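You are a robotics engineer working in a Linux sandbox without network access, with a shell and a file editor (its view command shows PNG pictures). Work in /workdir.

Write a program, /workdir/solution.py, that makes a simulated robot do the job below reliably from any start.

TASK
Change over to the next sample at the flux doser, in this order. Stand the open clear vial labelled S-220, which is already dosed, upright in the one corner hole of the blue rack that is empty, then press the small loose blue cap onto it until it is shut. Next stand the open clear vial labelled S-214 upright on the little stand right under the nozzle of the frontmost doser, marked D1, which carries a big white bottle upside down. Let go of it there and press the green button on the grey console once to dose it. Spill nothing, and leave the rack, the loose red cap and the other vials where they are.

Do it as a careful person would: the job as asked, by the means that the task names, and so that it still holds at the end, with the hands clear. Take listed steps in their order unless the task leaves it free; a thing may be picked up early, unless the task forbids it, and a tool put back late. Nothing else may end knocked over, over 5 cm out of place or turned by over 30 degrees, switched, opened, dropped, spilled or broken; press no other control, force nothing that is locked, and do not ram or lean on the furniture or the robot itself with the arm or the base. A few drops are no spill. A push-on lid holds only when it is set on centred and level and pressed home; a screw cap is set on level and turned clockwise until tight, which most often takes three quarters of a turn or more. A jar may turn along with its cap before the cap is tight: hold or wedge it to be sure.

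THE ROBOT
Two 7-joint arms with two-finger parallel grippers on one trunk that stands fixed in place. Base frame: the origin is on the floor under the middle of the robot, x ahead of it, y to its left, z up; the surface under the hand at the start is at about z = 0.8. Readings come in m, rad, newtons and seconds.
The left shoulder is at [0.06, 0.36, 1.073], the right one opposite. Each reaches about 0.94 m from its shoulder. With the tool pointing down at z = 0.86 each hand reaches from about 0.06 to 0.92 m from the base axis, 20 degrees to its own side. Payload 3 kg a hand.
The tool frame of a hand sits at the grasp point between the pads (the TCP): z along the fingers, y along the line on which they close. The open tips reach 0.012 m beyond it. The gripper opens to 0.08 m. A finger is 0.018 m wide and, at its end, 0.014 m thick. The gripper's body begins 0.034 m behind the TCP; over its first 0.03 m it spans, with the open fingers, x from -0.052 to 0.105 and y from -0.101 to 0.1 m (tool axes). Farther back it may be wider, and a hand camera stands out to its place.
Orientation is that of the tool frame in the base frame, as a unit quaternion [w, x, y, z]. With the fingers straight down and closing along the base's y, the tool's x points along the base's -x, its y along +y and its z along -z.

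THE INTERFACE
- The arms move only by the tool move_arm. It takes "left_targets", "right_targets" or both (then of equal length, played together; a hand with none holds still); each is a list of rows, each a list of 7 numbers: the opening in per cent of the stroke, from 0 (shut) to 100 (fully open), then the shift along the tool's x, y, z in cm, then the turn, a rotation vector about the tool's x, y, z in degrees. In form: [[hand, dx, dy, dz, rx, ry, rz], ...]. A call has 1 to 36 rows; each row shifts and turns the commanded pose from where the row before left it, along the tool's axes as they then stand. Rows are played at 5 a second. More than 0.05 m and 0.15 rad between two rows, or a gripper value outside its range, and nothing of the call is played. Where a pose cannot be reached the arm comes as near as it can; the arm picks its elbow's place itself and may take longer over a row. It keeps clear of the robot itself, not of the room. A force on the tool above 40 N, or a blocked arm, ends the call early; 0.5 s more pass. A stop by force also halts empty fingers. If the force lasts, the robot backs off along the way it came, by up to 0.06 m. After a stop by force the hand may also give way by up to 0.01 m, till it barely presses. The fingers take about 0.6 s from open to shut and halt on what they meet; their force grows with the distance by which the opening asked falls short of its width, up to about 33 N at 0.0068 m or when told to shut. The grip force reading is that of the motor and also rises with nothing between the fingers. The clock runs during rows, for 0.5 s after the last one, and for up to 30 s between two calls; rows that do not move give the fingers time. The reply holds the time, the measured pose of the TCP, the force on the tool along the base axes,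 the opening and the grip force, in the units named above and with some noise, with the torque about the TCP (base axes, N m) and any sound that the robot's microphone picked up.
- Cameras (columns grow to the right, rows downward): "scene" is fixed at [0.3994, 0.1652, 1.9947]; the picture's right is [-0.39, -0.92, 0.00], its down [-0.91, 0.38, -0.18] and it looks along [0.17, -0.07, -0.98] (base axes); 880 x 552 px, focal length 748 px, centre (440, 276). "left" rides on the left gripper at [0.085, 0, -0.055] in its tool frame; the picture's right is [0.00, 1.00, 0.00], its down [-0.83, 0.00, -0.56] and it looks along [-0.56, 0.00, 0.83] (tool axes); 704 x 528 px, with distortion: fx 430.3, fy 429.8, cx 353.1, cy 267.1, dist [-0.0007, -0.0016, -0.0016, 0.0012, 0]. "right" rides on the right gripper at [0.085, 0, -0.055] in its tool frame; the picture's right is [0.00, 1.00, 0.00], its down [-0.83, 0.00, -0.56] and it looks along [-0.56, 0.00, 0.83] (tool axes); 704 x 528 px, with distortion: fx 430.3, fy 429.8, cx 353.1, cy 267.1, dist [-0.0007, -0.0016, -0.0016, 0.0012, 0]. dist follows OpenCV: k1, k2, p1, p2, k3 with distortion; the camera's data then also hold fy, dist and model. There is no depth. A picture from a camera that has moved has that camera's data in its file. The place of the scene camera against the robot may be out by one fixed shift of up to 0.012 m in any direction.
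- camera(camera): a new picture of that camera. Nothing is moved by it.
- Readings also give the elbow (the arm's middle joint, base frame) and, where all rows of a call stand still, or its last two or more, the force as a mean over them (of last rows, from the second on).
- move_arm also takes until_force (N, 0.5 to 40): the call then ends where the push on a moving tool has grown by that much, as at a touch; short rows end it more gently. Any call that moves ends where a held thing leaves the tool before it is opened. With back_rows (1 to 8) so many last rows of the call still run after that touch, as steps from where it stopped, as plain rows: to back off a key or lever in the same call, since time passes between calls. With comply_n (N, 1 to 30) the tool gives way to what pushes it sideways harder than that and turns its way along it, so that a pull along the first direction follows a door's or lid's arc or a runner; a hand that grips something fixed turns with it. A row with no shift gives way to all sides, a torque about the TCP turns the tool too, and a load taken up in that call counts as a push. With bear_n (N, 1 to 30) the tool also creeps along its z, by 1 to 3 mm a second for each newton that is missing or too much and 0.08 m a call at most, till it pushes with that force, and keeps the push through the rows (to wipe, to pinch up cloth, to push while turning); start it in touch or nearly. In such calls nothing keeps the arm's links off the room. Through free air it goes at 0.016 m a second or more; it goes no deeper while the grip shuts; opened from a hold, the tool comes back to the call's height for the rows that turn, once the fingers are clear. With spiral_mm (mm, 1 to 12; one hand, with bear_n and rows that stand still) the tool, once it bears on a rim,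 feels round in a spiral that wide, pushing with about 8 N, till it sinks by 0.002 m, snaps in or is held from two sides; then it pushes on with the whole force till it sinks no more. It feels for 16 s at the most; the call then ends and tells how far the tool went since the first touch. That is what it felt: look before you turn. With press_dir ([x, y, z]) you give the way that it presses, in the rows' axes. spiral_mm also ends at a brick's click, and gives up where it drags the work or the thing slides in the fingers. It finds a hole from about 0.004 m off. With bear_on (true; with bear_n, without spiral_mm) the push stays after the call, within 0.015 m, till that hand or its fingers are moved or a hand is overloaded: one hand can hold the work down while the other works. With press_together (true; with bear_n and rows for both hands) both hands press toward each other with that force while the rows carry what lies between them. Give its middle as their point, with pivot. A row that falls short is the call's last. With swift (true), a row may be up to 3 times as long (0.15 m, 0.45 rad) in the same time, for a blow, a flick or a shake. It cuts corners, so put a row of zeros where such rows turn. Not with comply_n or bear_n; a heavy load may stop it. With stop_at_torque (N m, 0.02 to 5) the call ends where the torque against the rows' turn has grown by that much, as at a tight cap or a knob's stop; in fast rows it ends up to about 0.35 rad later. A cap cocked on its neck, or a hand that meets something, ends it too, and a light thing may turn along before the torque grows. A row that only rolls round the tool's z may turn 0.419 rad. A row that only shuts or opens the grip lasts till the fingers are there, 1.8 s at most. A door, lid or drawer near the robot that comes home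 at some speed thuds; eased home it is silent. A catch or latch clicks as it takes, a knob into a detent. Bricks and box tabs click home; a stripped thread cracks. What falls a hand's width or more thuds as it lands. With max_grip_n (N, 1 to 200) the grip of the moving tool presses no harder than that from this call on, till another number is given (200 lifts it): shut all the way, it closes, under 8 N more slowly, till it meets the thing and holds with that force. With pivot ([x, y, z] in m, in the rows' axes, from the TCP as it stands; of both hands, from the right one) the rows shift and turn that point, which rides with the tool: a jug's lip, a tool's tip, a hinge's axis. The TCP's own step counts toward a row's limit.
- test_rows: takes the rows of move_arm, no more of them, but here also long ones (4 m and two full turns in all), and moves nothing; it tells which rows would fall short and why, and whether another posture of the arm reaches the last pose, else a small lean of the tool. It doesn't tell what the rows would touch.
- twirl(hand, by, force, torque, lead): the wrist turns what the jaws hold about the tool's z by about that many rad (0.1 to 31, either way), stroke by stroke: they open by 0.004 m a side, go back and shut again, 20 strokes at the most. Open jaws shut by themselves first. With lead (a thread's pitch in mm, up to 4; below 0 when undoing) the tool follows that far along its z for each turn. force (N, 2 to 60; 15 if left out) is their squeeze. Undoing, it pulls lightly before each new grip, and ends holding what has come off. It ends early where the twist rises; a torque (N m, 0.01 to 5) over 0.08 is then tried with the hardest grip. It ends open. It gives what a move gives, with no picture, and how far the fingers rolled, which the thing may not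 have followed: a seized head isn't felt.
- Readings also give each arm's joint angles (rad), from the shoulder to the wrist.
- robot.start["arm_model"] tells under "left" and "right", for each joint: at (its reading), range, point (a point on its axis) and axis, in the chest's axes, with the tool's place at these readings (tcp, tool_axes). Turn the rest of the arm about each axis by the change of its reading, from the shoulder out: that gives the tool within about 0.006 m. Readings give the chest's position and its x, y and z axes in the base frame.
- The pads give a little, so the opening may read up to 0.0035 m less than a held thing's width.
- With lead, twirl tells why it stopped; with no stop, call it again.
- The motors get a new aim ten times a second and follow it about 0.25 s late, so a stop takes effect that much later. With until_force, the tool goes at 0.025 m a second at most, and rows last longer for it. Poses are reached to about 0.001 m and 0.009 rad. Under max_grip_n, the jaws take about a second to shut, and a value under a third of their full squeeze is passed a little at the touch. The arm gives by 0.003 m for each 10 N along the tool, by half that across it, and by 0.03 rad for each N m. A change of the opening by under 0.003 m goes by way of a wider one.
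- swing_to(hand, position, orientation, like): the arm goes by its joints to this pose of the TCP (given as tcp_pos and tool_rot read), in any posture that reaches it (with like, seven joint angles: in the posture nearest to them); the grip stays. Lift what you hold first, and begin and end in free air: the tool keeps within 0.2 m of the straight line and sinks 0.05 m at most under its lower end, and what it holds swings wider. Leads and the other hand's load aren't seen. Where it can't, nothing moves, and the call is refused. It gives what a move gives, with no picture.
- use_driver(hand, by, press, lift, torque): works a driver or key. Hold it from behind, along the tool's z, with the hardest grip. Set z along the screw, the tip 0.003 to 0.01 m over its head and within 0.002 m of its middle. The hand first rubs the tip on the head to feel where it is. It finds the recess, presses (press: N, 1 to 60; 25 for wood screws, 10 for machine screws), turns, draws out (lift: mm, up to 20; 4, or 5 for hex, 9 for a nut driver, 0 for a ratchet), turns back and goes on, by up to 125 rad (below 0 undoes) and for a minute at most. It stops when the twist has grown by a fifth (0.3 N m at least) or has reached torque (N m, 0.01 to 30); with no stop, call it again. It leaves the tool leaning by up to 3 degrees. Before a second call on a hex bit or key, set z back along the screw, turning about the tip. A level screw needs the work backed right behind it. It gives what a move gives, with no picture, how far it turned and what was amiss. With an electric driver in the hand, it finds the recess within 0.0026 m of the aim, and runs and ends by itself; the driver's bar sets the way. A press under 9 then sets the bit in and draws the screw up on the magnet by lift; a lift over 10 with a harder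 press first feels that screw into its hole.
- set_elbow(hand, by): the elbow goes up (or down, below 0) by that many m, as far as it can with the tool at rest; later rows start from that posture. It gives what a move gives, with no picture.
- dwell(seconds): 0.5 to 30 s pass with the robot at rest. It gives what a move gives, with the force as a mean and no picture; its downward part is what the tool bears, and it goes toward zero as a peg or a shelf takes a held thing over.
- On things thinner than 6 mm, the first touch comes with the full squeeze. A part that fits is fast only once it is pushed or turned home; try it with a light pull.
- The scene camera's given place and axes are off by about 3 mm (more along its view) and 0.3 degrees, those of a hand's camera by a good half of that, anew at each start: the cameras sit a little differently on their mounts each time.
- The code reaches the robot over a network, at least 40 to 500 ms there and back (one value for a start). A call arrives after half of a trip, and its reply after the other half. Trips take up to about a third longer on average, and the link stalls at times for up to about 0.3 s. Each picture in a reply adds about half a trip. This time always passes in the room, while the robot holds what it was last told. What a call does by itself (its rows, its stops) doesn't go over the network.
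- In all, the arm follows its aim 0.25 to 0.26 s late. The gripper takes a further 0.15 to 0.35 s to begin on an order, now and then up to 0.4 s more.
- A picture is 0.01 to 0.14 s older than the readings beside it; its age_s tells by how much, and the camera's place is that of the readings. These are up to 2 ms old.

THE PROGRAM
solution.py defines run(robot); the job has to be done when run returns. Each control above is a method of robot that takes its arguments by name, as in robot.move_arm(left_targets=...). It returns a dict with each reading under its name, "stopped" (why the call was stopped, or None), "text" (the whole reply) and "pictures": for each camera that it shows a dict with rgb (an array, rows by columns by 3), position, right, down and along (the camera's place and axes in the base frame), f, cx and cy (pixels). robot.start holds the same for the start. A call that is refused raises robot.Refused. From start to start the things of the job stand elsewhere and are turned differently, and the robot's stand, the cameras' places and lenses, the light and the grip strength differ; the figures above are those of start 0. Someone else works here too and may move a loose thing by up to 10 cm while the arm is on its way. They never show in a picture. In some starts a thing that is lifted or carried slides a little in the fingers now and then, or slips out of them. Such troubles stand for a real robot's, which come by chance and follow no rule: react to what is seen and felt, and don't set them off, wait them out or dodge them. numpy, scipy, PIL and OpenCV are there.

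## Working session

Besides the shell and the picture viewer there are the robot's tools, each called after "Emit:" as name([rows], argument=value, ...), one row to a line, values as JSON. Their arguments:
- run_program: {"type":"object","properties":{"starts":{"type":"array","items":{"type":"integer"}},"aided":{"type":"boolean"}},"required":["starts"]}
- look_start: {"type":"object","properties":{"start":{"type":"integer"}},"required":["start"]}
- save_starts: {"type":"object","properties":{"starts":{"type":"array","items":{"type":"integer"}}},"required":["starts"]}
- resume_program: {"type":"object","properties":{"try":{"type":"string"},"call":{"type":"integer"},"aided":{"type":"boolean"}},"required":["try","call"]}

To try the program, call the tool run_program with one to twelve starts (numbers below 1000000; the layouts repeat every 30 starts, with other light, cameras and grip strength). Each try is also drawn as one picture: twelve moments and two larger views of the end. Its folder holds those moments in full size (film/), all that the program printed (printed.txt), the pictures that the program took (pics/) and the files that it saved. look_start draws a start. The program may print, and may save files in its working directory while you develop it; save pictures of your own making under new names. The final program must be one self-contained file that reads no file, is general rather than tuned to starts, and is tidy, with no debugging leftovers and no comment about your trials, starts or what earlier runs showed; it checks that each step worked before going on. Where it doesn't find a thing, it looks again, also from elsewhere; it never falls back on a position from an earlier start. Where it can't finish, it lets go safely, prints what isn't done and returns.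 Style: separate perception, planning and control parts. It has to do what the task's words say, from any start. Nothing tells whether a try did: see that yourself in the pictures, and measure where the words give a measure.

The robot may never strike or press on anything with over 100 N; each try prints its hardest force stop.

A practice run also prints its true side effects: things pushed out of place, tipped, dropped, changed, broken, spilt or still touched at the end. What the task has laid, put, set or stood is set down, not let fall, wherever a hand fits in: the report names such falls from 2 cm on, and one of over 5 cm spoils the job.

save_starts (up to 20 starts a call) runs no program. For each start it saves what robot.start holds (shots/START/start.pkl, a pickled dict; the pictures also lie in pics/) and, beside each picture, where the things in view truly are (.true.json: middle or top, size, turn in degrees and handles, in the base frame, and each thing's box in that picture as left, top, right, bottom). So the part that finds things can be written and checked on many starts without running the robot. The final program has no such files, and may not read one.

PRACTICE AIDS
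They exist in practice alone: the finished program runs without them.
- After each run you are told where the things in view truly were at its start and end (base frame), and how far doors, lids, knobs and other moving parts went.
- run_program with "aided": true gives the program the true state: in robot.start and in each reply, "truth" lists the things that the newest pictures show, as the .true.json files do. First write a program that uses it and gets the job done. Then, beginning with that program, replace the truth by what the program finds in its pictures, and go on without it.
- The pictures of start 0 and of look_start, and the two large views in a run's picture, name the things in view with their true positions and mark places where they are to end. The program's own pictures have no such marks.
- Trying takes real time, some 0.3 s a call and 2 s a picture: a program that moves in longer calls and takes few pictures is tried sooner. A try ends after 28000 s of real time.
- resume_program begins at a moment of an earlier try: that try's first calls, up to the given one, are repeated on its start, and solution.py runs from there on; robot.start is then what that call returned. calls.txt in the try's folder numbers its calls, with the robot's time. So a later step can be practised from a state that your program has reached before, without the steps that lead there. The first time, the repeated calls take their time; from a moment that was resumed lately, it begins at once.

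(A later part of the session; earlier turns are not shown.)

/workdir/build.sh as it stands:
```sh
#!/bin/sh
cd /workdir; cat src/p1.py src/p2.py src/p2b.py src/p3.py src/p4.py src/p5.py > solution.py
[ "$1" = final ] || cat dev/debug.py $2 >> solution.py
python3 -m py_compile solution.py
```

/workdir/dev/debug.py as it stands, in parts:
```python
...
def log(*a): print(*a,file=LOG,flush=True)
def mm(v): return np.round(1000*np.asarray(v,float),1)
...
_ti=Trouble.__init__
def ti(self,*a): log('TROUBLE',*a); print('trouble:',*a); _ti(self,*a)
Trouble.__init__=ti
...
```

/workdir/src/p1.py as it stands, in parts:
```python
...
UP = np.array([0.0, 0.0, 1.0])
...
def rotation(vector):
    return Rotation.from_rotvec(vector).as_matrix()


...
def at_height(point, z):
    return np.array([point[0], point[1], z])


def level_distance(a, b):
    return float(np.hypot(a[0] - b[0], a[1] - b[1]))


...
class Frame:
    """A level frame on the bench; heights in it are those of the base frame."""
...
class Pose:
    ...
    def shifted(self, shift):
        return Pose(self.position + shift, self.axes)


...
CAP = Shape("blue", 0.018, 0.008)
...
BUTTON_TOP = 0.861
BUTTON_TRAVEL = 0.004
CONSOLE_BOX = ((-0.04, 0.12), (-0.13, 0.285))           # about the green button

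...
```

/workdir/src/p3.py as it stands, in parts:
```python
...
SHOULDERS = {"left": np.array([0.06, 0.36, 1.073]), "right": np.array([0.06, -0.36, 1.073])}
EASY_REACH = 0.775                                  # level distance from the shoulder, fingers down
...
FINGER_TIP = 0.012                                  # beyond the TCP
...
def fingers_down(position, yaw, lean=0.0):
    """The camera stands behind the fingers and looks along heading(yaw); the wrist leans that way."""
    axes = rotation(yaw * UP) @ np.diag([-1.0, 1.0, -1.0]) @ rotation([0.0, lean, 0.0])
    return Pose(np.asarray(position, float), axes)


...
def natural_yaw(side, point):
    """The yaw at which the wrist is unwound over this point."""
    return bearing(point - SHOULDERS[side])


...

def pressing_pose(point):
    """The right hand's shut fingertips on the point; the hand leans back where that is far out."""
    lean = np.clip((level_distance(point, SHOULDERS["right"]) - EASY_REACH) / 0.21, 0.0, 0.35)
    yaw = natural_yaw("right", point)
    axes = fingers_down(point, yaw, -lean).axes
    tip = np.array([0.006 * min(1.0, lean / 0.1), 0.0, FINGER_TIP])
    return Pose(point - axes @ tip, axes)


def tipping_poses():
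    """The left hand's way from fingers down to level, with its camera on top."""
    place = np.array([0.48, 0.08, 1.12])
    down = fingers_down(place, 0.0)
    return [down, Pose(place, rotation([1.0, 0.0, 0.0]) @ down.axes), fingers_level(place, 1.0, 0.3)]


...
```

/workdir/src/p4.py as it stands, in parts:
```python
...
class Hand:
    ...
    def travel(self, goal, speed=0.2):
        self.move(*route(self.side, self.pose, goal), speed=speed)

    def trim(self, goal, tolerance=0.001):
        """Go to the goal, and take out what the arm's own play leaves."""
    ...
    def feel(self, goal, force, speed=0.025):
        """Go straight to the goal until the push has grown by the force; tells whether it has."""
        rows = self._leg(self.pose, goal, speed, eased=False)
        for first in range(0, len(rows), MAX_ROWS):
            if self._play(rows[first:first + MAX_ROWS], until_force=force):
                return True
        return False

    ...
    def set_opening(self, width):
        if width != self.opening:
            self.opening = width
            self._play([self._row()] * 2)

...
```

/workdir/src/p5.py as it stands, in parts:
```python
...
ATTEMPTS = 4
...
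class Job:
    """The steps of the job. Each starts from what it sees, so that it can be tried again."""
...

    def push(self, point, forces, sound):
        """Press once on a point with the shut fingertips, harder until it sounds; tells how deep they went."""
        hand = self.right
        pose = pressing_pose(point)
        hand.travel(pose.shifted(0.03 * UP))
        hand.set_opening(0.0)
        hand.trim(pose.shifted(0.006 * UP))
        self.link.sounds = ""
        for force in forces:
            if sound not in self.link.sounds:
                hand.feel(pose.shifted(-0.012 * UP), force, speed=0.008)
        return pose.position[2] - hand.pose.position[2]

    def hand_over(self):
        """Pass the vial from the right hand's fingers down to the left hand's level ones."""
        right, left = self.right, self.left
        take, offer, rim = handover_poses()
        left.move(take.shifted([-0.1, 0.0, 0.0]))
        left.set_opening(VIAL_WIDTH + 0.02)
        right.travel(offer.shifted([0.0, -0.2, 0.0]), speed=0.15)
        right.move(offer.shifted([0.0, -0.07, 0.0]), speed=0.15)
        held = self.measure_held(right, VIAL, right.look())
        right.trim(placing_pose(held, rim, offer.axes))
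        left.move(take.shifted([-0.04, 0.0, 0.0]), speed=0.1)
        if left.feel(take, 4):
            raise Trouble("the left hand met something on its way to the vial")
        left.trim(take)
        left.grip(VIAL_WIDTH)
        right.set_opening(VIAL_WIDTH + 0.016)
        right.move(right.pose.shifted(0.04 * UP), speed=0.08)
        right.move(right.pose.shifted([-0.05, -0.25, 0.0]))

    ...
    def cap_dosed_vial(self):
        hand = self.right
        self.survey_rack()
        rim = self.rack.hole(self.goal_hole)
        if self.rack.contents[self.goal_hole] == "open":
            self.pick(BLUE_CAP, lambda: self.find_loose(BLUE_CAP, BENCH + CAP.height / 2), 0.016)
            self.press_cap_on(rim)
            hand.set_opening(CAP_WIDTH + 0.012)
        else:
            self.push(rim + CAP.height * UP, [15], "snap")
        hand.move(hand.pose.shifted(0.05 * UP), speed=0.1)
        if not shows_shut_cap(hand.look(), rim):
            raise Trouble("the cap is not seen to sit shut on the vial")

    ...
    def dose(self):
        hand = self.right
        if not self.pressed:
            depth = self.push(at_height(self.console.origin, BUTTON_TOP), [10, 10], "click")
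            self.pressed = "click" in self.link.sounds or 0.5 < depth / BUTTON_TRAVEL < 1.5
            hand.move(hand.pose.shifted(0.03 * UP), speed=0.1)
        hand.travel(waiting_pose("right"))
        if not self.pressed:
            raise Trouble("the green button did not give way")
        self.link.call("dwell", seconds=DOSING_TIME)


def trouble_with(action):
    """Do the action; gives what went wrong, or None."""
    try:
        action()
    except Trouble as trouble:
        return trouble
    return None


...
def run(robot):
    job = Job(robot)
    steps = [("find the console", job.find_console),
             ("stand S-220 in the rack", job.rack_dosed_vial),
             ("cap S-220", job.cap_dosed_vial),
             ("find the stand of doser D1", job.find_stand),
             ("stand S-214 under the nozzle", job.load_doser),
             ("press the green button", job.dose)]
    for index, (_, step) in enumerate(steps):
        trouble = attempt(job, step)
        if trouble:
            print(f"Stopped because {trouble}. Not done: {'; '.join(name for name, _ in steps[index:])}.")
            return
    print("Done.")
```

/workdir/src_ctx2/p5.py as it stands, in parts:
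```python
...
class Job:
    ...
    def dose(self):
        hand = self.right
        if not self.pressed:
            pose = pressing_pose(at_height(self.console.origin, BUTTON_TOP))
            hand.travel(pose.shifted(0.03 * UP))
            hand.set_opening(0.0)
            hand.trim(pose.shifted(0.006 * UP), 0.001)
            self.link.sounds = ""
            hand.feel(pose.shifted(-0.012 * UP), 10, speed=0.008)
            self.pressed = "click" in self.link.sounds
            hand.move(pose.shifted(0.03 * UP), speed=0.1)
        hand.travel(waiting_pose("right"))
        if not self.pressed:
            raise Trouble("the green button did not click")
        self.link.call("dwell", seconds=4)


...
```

View /workdir/runs/022_start53/film.png

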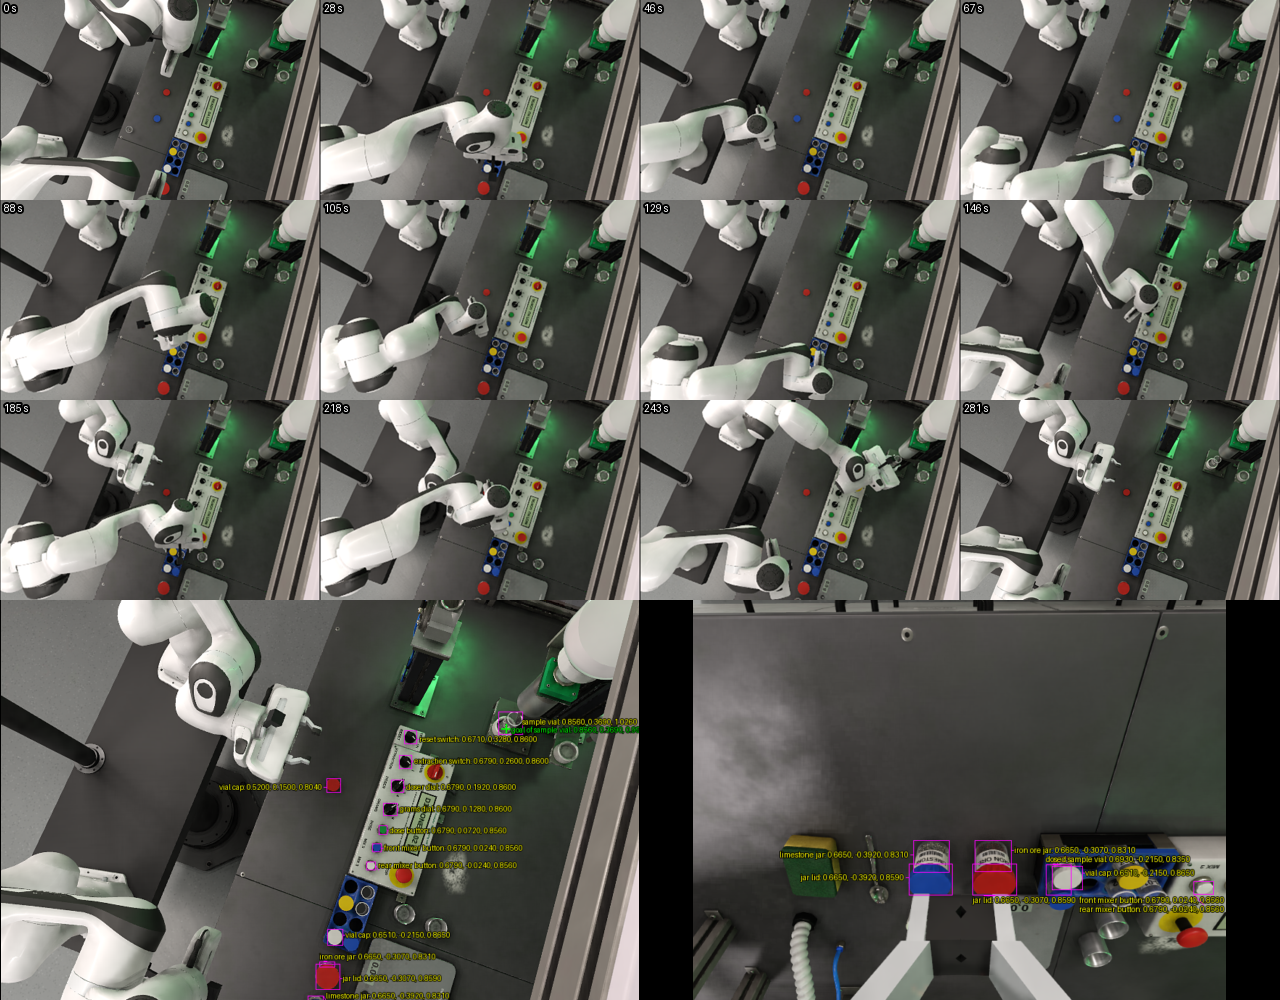

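```bash
cd /workdir && python3 - <<'EOF'
import cv2,glob,numpy as np
im=cv2.imread('runs/022_start53/film/11_281s.png'); print(im.shape)
h,w=im.shape[:2]; s=w/640
c=im[int(110*s):int(310*s),int(350*s):int(470*s)]
c=cv2.rotate(c,cv2.ROTATE_90_COUNTERCLOCKWISE); cv2.imwrite('/tmp/m.png',cv2.resize(c,None,fx=4/s,fy=4/s,interpolation=cv2.INTER_CUBIC))
EOF
grep "push>feel" runs/022_*/log.txt | sed 's/.*feel r//' | cut -c1-62
```

```text
(400, 640, 3)
 12 [729.6  21.8 869.8] w 0.1 F [-0.6 -0.8  2.4] 10 stopped in
 12 [528.8  21.3 869.7] w 0.0 F [-0.8 -0.2  3.6] 10 stopped in
 12 [579.4 -26.7 869.7] w 0.0 F [ 1.6 -1.5  2.2] 10 stopped in
 12 [679.   22.7 869.9] w 0.0 F [ 0.2 -0.9  2.4] 10 stopped in
 12 [577.8 -28.1 869.7] w 0.4 F [-0.6  0.2  4.1] 10 stopped in
 11 [780.9 -27.2 870. ] w 0.0 F [ 0.3 -0.3  3. ] 10 stopped in
 12 [678.6  71.8 869.2] w 1.8 F [ 0.5 -0.3  2.4] 10 stopped in
 12 [678.2  21.5 870. ] w 0.1 F [ 0.  -0.3  3.2] 10 stopped in
 12 [577.6 -28.3 869.9] w 0.0 F [-0.2 -0.1  2.2] 10 stopped in
 12 [679.3 -27.5 869.9] w 0.1 F [0.3 0.5 2.7] 10 stopped in ro
 12 [727.7  22.6 869.9] w 0.0 F [-0.4 -0.9  2.7] 10 stopped in
 12 [780.9 -26.2 870.5] w 0.0 F [-0.7  0.4  3. ] 10 stopped in
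```

View /tmp/m.png

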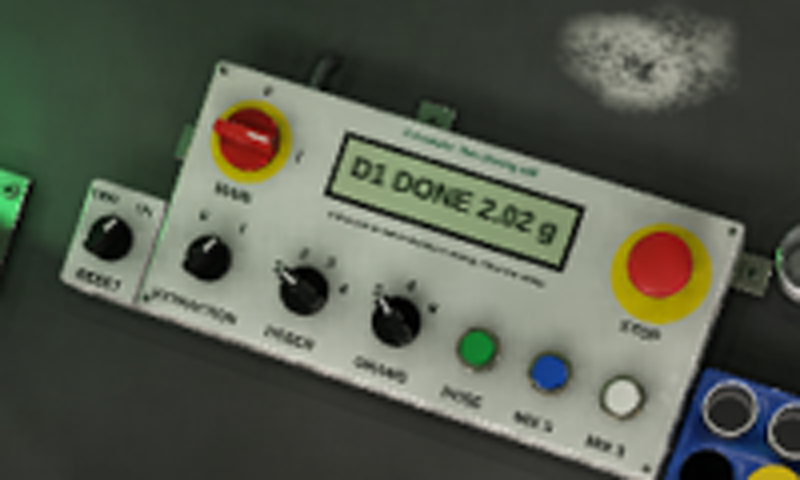

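```bash
cd /workdir && python3 - <<'EOF'
def sub(path, old, new, n=1):
    s=open(path).read(); assert s.count(old)==n,(path,old,s.count(old)); open(path,'w').write(s.replace(old,new))
def between(path,a,b,new):
    s=open(path).read(); i=s.index(a); j=s.index(b,i); open(path,'w').write(s[:i]+new+s[j:])
between('src/p3.py','def pressing_pose(','def tipping_poses','''def pressing_pose(point):
    """A corner of the right hand's shut fingertips on the point, so that they pass a button's collar."""
    lean = np.clip((level_distance(point, SHOULDERS["right"]) - EASY_REACH) / 0.21, 0.15, 0.35)
    axes = fingers_down(point, natural_yaw("right", point), -lean).axes @ rotation([0.15, 0.0, 0.0])
    return Pose(point - axes @ [0.007, 0.012, FINGER_TIP], axes)


''')
p='src/p5.py'
between(p,'    def push(self','    def hand_over','''    def push(self, point, force, sound):
        """Press once on a point with the shut fingertips, harder if it does not sound; tells whether it has."""
        hand = self.right
        pose = pressing_pose(point)
        hand.travel(pose.shifted(0.03 * UP))
        hand.set_opening(0.0)
        hand.trim(pose.shifted(0.006 * UP))
        self.link.sounds = ""
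        for _ in range(2):
            hand.feel(pose.shifted(-0.012 * UP), force, speed=0.005)
            if sound in self.link.sounds:
                return True
        return False

''')
sub(p,'self.push(rim + CAP.height * UP, [15], "snap")','self.push(rim + CAP.height * UP, 8, "snap")')
sub(p,'''            depth = self.push(at_height(self.console.origin, BUTTON_TOP), [10, 10], "click")
            self.pressed = "click" in self.link.sounds or 0.5 < depth / BUTTON_TRAVEL < 1.5
''','''            self.pressed = self.push(at_height(self.console.origin, BUTTON_TOP), 8, "click")
''')
sub(p,'did not give way','did not click')
sub('src/p1.py','BUTTON_TRAVEL = 0.004\n','')
EOF
cat > dev/x4.py <<'EOF'

def run(robot):
    J=Job(robot); J.console=Frame(np.array([0.679,0.072,0.858]),0.0); J.right.opening=0.047
    P=pressing_pose(at_height(J.console.origin,BUTTON_TOP))
    print('corners z',[(a,b,mm((P.position+P.axes@[a*.009,b*.014,.012])[2])) for a in(-1,1) for b in(-1,1)],mm(P.position))
    J.dose(); print(J.pressed)
EOF
./build.sh dev dev/x4.py; grep " 257\.4 s" runs/022_start53/calls.txt
```

```text
114 257.4 s move_arm
```

Emit:
resume_program(try="022_start53", call=114)

```text
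start 53: the program ran to its end; ended at 279 s after 7 calls; force stops 0; side effects: none; picture: runs/023_start53/film.png
truly, at the start (base frame, m): dosed sample vial middle [0.41, -0.103, 0.831], turned -133.0 degrees; corner blue rack well top [0.693, -0.215, 0.804], turned -90.0 degrees; sample vial middle [0.651, -0.089, 0.835], turned -90.0 degrees; first doser stand top [0.856, 0.369, 0.995], turned -90.0 degrees; dose button middle [0.679, 0.072, 0.856], slid to -0.0 (shut 0.0, open 0.004); front mixer cup middle [0.632, 0.483, 1.206], turned to 0.0 degrees (shut 0.0, open 360.0); dosing cap middle [0.856, 0.369, 1.286], turned -90.0 degrees; vial cap middle [0.651, -0.215, 0.865], turned -90.0 degrees; jar lid middle [0.665, -0.307, 0.859], turned -90.0 degrees; jar lid middle [0.665, -0.392, 0.859], turned -90.0 degrees; doser dial middle [0.679, 0.192, 0.86], turned to 0.0 degrees (shut 0.0, open 135.0); flux bottle middle [0.856, 0.369, 1.431], turned -90.0 degrees; vial cap middle [0.651, -0.131, 0.865], turned -90.0 degrees; grams dial middle [0.679, 0.128, 0.86], turned to 0.0 degrees (shut 0.0, open 100.0); extraction switch middle [0.679, 0.26, 0.86], turned to 60.0 degrees (shut 0.0, open 60.0); rejected sample vial middle [0.651, -0.215, 0.835], turned -90.0 degrees
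truly, at the end (base frame, m): dosed sample vial middle [0.694, -0.215, 0.835], turned -168.0 degrees; corner blue rack well top [0.693, -0.215, 0.804], turned -90.0 degrees; sample vial middle [0.856, 0.369, 1.026], turned -62.0 degrees; first doser stand top [0.856, 0.369, 0.995], turned -90.0 degrees; dose button middle [0.679, 0.072, 0.856], slid to -0.0 (shut 0.0, open 0.004); vial cap middle [0.52, 0.15, 0.804], turned -90.0 degrees; grams dial middle [0.679, 0.128, 0.86], turned to 0.0 degrees (shut 0.0, open 100.0); doser dial middle [0.679, 0.192, 0.86], turned to 0.0 degrees (shut 0.0, open 135.0); extraction switch middle [0.679, 0.26, 0.86], turned to 60.0 degrees (shut 0.0, open 60.0); jar lid middle [0.665, -0.307, 0.859], turned -90.0 degrees; jar lid middle [0.665, -0.392, 0.859], turned -90.0 degrees; front mixer button middle [0.679, 0.024, 0.856], slid to -0.0 (shut 0.0, open 0.004); vial cap middle [0.651, -0.215, 0.865], turned -90.0 degrees; reset switch middle [0.671, 0.328, 0.86], turned to 60.0 degrees (shut 0.0, open 60.0); iron ore jar middle [0.665, -0.307, 0.831], turned -90.0 degrees; limestone jar middle [0.665, -0.392, 0.831], turned -90.0 degrees
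truly, parts that move: dose button slides from 0 (shut) to 4 (open) mm: -0 at the start, -0 to 3.5 on the way, -0 at the end; front mixer cup turns from 0 (shut) to 360 (open) degrees: 0 at the start, 0 to 0 on the way, 0 at the end; doser dial turns from 0 (shut) to 135 (open) degrees: 0 at the start, 0 to 0 on the way, 0 at the end; grams dial turns from 0 (shut) to 100 (open) degrees: 0 at the start, 0 to 0 on the way, 0 at the end; extraction switch turns from 0 (shut) to 60 (open) degrees: 60 at the start, 60 to 60 on the way, 60 at the end; front mixer button slides from 0 (shut) to 4 (open) mm: -0 at the start, -0 to -0 on the way, -0 at the end; rear mixer button slides from 0 (shut) to 4 (open) mm: -0 at the start, -0 to -0 on the way, -0 at the end; emergency stop button slides from 0 (shut) to 8 (open) mm: 0 at the start, 0 to 0 on the way, 0 at the end
corners z [(-1, -1, np.float64(867.2)), (-1, 1, np.float64(863.1)), (1, -1, np.float64(864.5)), (1, 1, np.float64(860.4))] [688.8  66.5 875.6]
True
```

```bash
cd /workdir && cat runs/023_start53/log.txt | cut -c1-220
```

```text
258.6 dose>push>travel>move r 22 [689.   66.6 905.2] w 46.9 F [ 0.3  0.4 -0.3]  
260.1 dose>push>set_opening r 2 [689.   66.5 905.2] w 0.1 F [ 0.4  0.3 -0.1]  
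262.1 dose>push>trim>move r 7 [688.3  67.2 881.5] w 0.1 F [-0.4  0.   0.2]  
266.2 dose>push>feel r 18 [689.1  66.2 871.6] w 0.1 F [0.1 0.  3.9] 8 stopped in row 17 (right hand): TOUCH heard: click
268.3 _run_code>dose>move r 7 [688.1  65.4 899.9] w 0.1 F [-0.6 -0.3 -0.1]  
273.9 dose>travel>move r 25 [ 419.5 -349.6 1100.7] w 0.1 F [ 1.1 -0.1 -0.7]  
278.6 _run_module_as_main>_run_code>dose r 0 [ 419.5 -349.5 1100.6] w 0.1 F [ 0.1 -0.3  0.5]  
```

```bash
cd /workdir && cat > dev/moved.py <<'EOF'
import sys,re,numpy as np
for d in sys.argv[1:]:
    L=open(d+'/log.txt').read().split('\n'); v=lambda l:[np.array(x.split(),float) for x in re.findall(r'\[([^\]]*)\]',l)]
    con=[v(l)[0] for l in L if 'find_console Frame' in l][-1]
    rims=[];caps=[];phase=0
    for l in L:
        if 'pick>grip' in l: phase+=1
        if phase==0 and 'find_rims' in l: rims.append(v(l)[0][:2] if v(l) else None)
        if 'find_caps' in l: caps.append(v(l)[0][:2] if v(l) else None)
    racks=[v(l)[0][:2] for l in L if 'find_rack Rack' in l]
    sp=lambda a:'%d/%d:%.0f'%(sum(x is not None for x in a),len(a),np.ptp([x for x in a if x is not None],axis=0).max())
    c=[x for x in caps if x is not None][-1]
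    print(d[5:],'vial',sp(rims),'cap',sp(caps),np.round(c-con[:2]),'rack',sp(racks))
EOF
python3 dev/moved.py runs/014_* runs/015_* runs/022_*
```

```text
014_start1 vial 3/3:1 cap 6/6:2 [-158.  -74.] rack 5/5:1
014_start10 vial 3/3:1 cap 3/3:0 [-158.  -73.] rack 4/4:2
014_start12 vial 3/3:0 cap 3/3:1 [-158.  -73.] rack 4/4:1
014_start2 vial 3/3:0 cap 3/3:0 [-158.  -73.] rack 4/4:0
014_start25 vial 3/3:0 cap 3/3:1 [-160.  -74.] rack 4/4:1
014_start7 vial 3/3:0 cap 3/3:0 [-158.  -73.] rack 4/4:0
015_start33 vial 3/3:158 cap 6/6:1 [-158.  -72.] rack 5/5:1
015_start34 vial 3/3:1 cap 3/3:0 [-158.  -73.] rack 4/4:0
015_start35 vial 3/3:0 cap 3/3:1 [-159.  -73.] rack 4/4:1
015_start36 vial 3/3:0 cap 3/3:1 [-158.  -73.] rack 4/4:0
015_start38 vial 3/3:138 cap 3/3:1 [-159.  -73.] rack 4/4:1
015_start39 vial 3/3:111 cap 3/3:1 [-159.  -73.] rack 4/4:0
015_start41 vial 3/3:145 cap 3/3:0 [-159.  -73.] rack 4/4:0
015_start43 vial 3/3:1 cap 3/3:1 [-158.  -72.] rack 4/4:1
022_start47 vial 3/3:181 cap 3/3:1 [-159.  -73.] rack 4/4:0
022_start48 vial 3/3:0 cap 3/3:1 [-158.  -73.] rack 4/4:1
022_start49 vial 3/3:1 cap 3/3:1 [-159.  -72.] rack 4/4:2
022_start50 vial 3/3:106 cap 3/3:1 [-158.  -73.] rack 4/4:1
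022_start51 vial 3/3:0 cap 3/3:0 [-159.  -73.] rack 4/4:2
022_start52 vial 3/3:132 cap 3/3:0 [-159.  -73.] rack 4/4:0
022_start53 vial 3/3:1 cap 3/3:1 [-158.  -72.] rack 4/4:1
022_start54 vial 3/3:0 cap 3/3:0 [-159.  -73.] rack 4/4:1
022_start56 vial 3/3:0 cap 3/3:0 [-159.  -73.] rack 4/4:0
022_start57 vial 3/3:1 cap 3/3:1 [-159.  -72.] rack 4/4:1
022_start58 vial 3/3:151 cap 3/3:1 [-159.  -73.] rack 4/4:1
022_start59 vial 3/3:203 cap 3/3:1 [-159.  -72.] rack 4/4:0
```

```bash
cd /workdir && for s in 015_start33 015_start38 015_start39 015_start41 022_start47 022_start50 022_start52 022_start58 022_start59; do echo $s $(awk '/pick>grip/{exit} /find_rims/{print}' runs/$s/log.txt | sed 's/find_rims//; s/861\. *//g; s/  */ /g' | tr '\n' '|'); done
```

```text
015_start33 [ 599.9 -171.9 ] [ 642.4 -171.9 ] [ 442.4 -101.2 ] [ 642.4 -214.4 ]| [ 441.4 -101.5 ]| [ 442. -101. ]|
015_start38 [ 519.3 -122. ] [ 561.7 -121.8 ] [ 561.8 -164.3 ] [380.7 -53.8 ]| [381.1 -53.9 ]| [381.3 -53.8 ]|
015_start39 [ 567.5 -122.7 ] [ 610. -122.8 ] [ 609.8 -165.3 ] [ 457. -140.1 ]| [ 456.7 -140.6 ] [ 568.9 -122.3 ]| [ 456.7 -140.5 ]|
015_start41 [ 614.2 -123.3 ] [469. -38.7 ] [ 656.6 -123.2 ] [ 656.7 -165.7 ]| [469.7 -38.3 ]| [469.6 -38.1 ]|
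022_start47 [ 613. -172.2 ] [ 655.5 -172.1 ] [ 432.1 -100.5 ] [ 655.4 -214.6 ]| [ 432.3 -101. ]| [ 432.4 -101. ]|
022_start50 [ 519.1 -171.5 ] [ 561.6 -171.5 ] [ 412.7 -173.9 ] [ 561.6 -214. ]| [ 413. -174.1 ] [ 521.1 -171.2 ]| [ 413.7 -174.4 ]|
022_start52 [ 645.1 -223.5 ] [ 687.6 -223.4 ] [538. -91.6 ] [ 687.7 -266. ]| [538. -91.5 ]| [538.2 -91.1 ]|
022_start58 [ 622.6 -173. ] [ 471.6 -185.4 ] [ 665.1 -173.1 ] [ 665. -215.5 ]| [ 471.4 -185.8 ]| [ 471.3 -185.6 ]|
022_start59 [ 681. -223.3 ] [ 478.9 -203.4 ] [ 723.5 -223.4 ] [ 723.5 -266. ]| [ 478.3 -203.3 ]| [ 478.3 -202.9 ]|
```

```bash
cd /workdir && python3 - <<'EOF'
def sub(path, old, new, n=1):
    s=open(path).read(); assert s.count(old)==n,(path,old,s.count(old)); open(path,'w').write(s.replace(old,new))
sub('src/p5.py','''    except Trouble as trouble:
        return trouble
''','''    except Trouble as trouble:
        print(f"Trouble: {trouble}.")
        return trouble
''')
sub('src/p5.py','''        trouble = attempt(job, step)
        if trouble:
            print(f"Stopped because {trouble}. Not done: {'; '.join(name for name, _ in steps[index:])}.")
''','''        if not attempt(job, step):
            print(f"Not done: {'; '.join(name for name, _ in steps[index:])}.")
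''')
s=open('src/p5.py').read(); i=s.index('def trouble_with'); j=s.index('def run(robot)')
s=s[:i]+'''def succeeds(action):
    try:
        action()
    except Trouble as trouble:
        print(f"Trouble: {trouble}.")
        return False
    return True


def attempt(job, step):
    """Try a step a few times, as long as the hands come free in between; tells whether it has worked."""
    for _ in range(ATTEMPTS):
        if succeeds(step):
            return True
        if not any(succeeds(job.recover) for _ in range(ATTEMPTS)):
            break
    return False


'''+s[j:]
open('src/p5.py','w').write(s)
sub('dev/debug.py'," print('trouble:',*a);","")
EOF
./build.sh final; python3 -m pyflakes solution.py 2>&1 | head; awk 'length>120{print FILENAME": "FNR": "length}' solution.py; python3 - <<'EOF'
import re
s=open('/workdir/solution.py').read()
for n in set(re.findall(r'^([A-Z_]+) =',s,re.M))|set(re.findall(r'def (\w+)',s)):
    if len(re.findall(r'\b'+n+r'\b',s))<2: print('unused',n)
EOF
sed -n '/# Handling/,/# Steps/p' src/p5.py
```

```text
python3.13: No module named pyflakes
    # Handling

    def pose_over(self, kind, centre, margin):
        obstacles = obstacle_points(self.console, self.rack, self.lids, centre)
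        return roomy_pose(centre + kind.grip * UP, kind.width + margin, obstacles)

    def pick(self, kind, locate, margin):
        """Take a thing from above, once two looks in a row have found it in the same place."""
        hand, before = self.right, None
        for _ in range(ATTEMPTS):
            place = locate()
            grasp = self.pose_over(kind, place, margin)
            hand.travel(grasp.shifted(0.05 * UP))
            seen = kind.find(hand.look(), place, 0.006)
            if seen or (before is not None and level_distance(before, place) < 0.002):
                break
            before = place
        else:
            raise Trouble(f"the {kind.name} does not stay in one place")
        if seen:
            grasp, place = grasp.shifted(seen[0] - place), seen[0]
        hand.set_opening(kind.width + margin)
        hand.trim(grasp.shifted(0.022 * UP))
        if hand.lower(grasp, beyond=0.0) and hand.pose.position[2] > grasp.position[2] + 0.003:
            raise Trouble(f"the fingers met something over the {kind.name}")
        hand.trim(grasp)
        self.picked = kind, place, grasp
        hand.grip(kind.width)
        hand.move(Pose(at_height(grasp.position, TRAVEL_HEIGHT), grasp.axes), speed=0.1)

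    def set_down(self, hand, kind, pose):
        """Lower the held thing until it stands, as it should at this pose."""
        touched = hand.lower(pose)
        if not hand.holds(kind.width):
            raise Trouble(f"the {kind.name} has left the fingers")
        if not touched or hand.pose.position[2] > pose.position[2] + 0.008:
            raise Trouble(f"the {kind.name} did not come to stand where it should")

    def press_cap_on(self, rim):
        """Centre the held cap over the rim, touch lightly, and press only if it has gone over the rim."""
        hand = self.right
        hover = self.pose_over(BLUE_CAP, rim, 0.012).shifted(0.05 * UP)
        hand.travel(hover)
        for _ in range(2 * ATTEMPTS):
            view = hand.look()
            held = self.measure_held(hand, BLUE_CAP, view)
            rims = find_rims(view, rim, 0.006)
            if not rims:
                raise Trouble("the rim of the racked vial is not to be seen under the cap")
            if np.hypot(*held.axis[:2]) > 0.2 or np.hypot(*held.centre[:2]) > 0.007:
                raise Trouble("the cap sits askew in the fingers")
            pose = placing_pose(held, rims[0], hover.axes)
            hand.trim(pose.shifted(0.008 * UP), 0.0005)
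            self.link.sounds = ""
            hand.feel(pose.shifted(-0.012 * UP), 2.5, speed=0.004)
            if "snap" in self.link.sounds or hand.pose.position[2] < pose.position[2] + 0.0025:
                hand.feel(hand.pose.shifted(-0.012 * UP), 15, speed=0.004)
            if "snap" in self.link.sounds:
                return
            hand.move(hover, speed=0.08)
        raise Trouble("the cap does not snap on")

    def push(self, point, force, sound):
        """Press once on a point with the shut fingertips, harder if it does not sound; tells whether it has."""
        hand = self.right
        pose = pressing_pose(point)
        hand.travel(pose.shifted(0.03 * UP))
        hand.set_opening(0.0)
        hand.trim(pose.shifted(0.006 * UP))
        self.link.sounds = ""
        for _ in range(2):
            hand.feel(pose.shifted(-0.012 * UP), force, speed=0.005)
            if sound in self.link.sounds:
                return True
        return False

    def hand_over(self):
        """Pass the vial from the right hand's fingers down to the left hand's level ones."""
        right, left = self.right, self.left
        take, offer, rim = handover_poses()
        left.move(take.shifted([-0.1, 0.0, 0.0]))
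        left.set_opening(VIAL_WIDTH + 0.02)
        right.travel(offer.shifted([0.0, -0.2, 0.0]), speed=0.15)
        right.move(offer.shifted([0.0, -0.07, 0.0]), speed=0.15)
        held = self.measure_held(right, VIAL, right.look())
        right.trim(placing_pose(held, rim, offer.axes))
        left.move(take.shifted([-0.04, 0.0, 0.0]), speed=0.1)
        if left.feel(take, 4):
            raise Trouble("the left hand met something on its way to the vial")
        left.trim(take)
        left.grip(VIAL_WIDTH)
        right.set_opening(VIAL_WIDTH + 0.016)
        right.move(right.pose.shifted(0.04 * UP), speed=0.08)
        right.move(right.pose.shifted([-0.05, -0.25, 0.0]))

    def hand_back(self):
        """Let the right hand take hold again of the vial that the left one holds."""
        right, left = self.right, self.left
        offer, take, rim = handover_poses()
        self.park_right()
        self.withdraw_left()
        left.move(offer.shifted([-0.1, 0.0, 0.0]), offer, speed=0.1)
        with suppress(Trouble):
            left.trim(placing_pose(self.measure_held(left, VIAL, left.look()), rim, offer.axes))
        right.set_opening(VIAL_WIDTH + 0.016)
        right.travel(take.shifted([-0.05, -0.25, 0.04]))
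        right.move(take.shifted(0.04 * UP))
        right.trim(take.shifted(0.022 * UP))
        right.lower(take, beyond=0.0)
        right.grip(VIAL_WIDTH)
        self.offered = False

    def stand_under_nozzle(self):
        """Carry the vial in between the nozzle and the stand's wall, and lower it."""
        hand, inward = self.left, heading(DOSER_APPROACH)
        far, near = (before_stand(self.stand, distance, ENTRY_RIM - SIDE_GRIP) for distance in (0.15, 0.075))
        hand.move(far, near, speed=0.12)
        held = self.measure_held(hand, VIAL, hand.look())
        if abs(held.centre[0] - SIDE_GRIP) > 0.008 or np.hypot(*held.axis[1:]) > 0.14:
            raise Trouble("the vial has slid too far in the fingers")
        over = placing_pose(held, at_height(self.stand, ENTRY_RIM), near.axes)
        hand.trim(over.shifted(-0.05 * inward))
        self.offered = True
        if hand.feel(over, 3):
            raise Trouble("the vial met something on its way under the nozzle")
        hand.trim(over)
        try:
            self.set_down(hand, VIAL, over.shifted((CUP_FLOOR + VIAL_HEIGHT - ENTRY_RIM) * UP))
        except Trouble:
            hand.feel(over, 3, speed=0.015)
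            raise
        hand.release()
        hand.move(hand.pose.shifted(-0.05 * inward), speed=0.06)

    def park_right(self):
        hand = self.right
        hand.release()
        hand.move(hand.pose.shifted(0.05 * UP), speed=0.08)
        hand.travel(waiting_pose("right"))

    def withdraw_left(self):
        hand = self.left
        if level_distance(hand.pose.position, self.stand) < 0.16:
            hand.move(before_stand(self.stand, 0.17, hand.pose.position[2]), speed=0.1)
        elif level_distance(hand.pose.position, HANDOVER) < 0.09:
            hand.move(fingers_level(HANDOVER - [0.1, 0.0, 0.0], 0.0), speed=0.1)
        hand.move(waiting_pose("left"))

    def put_back(self):
        """Set what the right hand holds down where it was taken."""
        hand = self.right
        kind, place, pose = self.picked
        hand.travel(pose.shifted(0.095 * UP), speed=0.12)
        with suppress(Trouble):
            pose = placing_pose(self.measure_held(hand, kind, hand.look()), place, pose.axes)
        hand.trim(pose.shifted(0.055 * UP))
        hand.lower(pose)

    def recover(self):
        """Put back what is held, and bring both hands clear."""
        left, right = self.left, self.right
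        if left.holds(VIAL_WIDTH) and not right.holds(VIAL_WIDTH):
            self.hand_back()
        if self.left_is_level:
            left.release()
            self.withdraw_left()
        if self.picked and right.holds(self.picked[0].width):
            self.put_back()
        self.park_right()

    # Steps
```

```bash
cd /workdir && ./build.sh final && wc -l solution.py && python -c "import ast;ast.parse(open('solution.py').read())" && ls runs | tail -5
```

```text
1185 solution.py
022_start56
022_start57
022_start58
022_start59
023_start53
```

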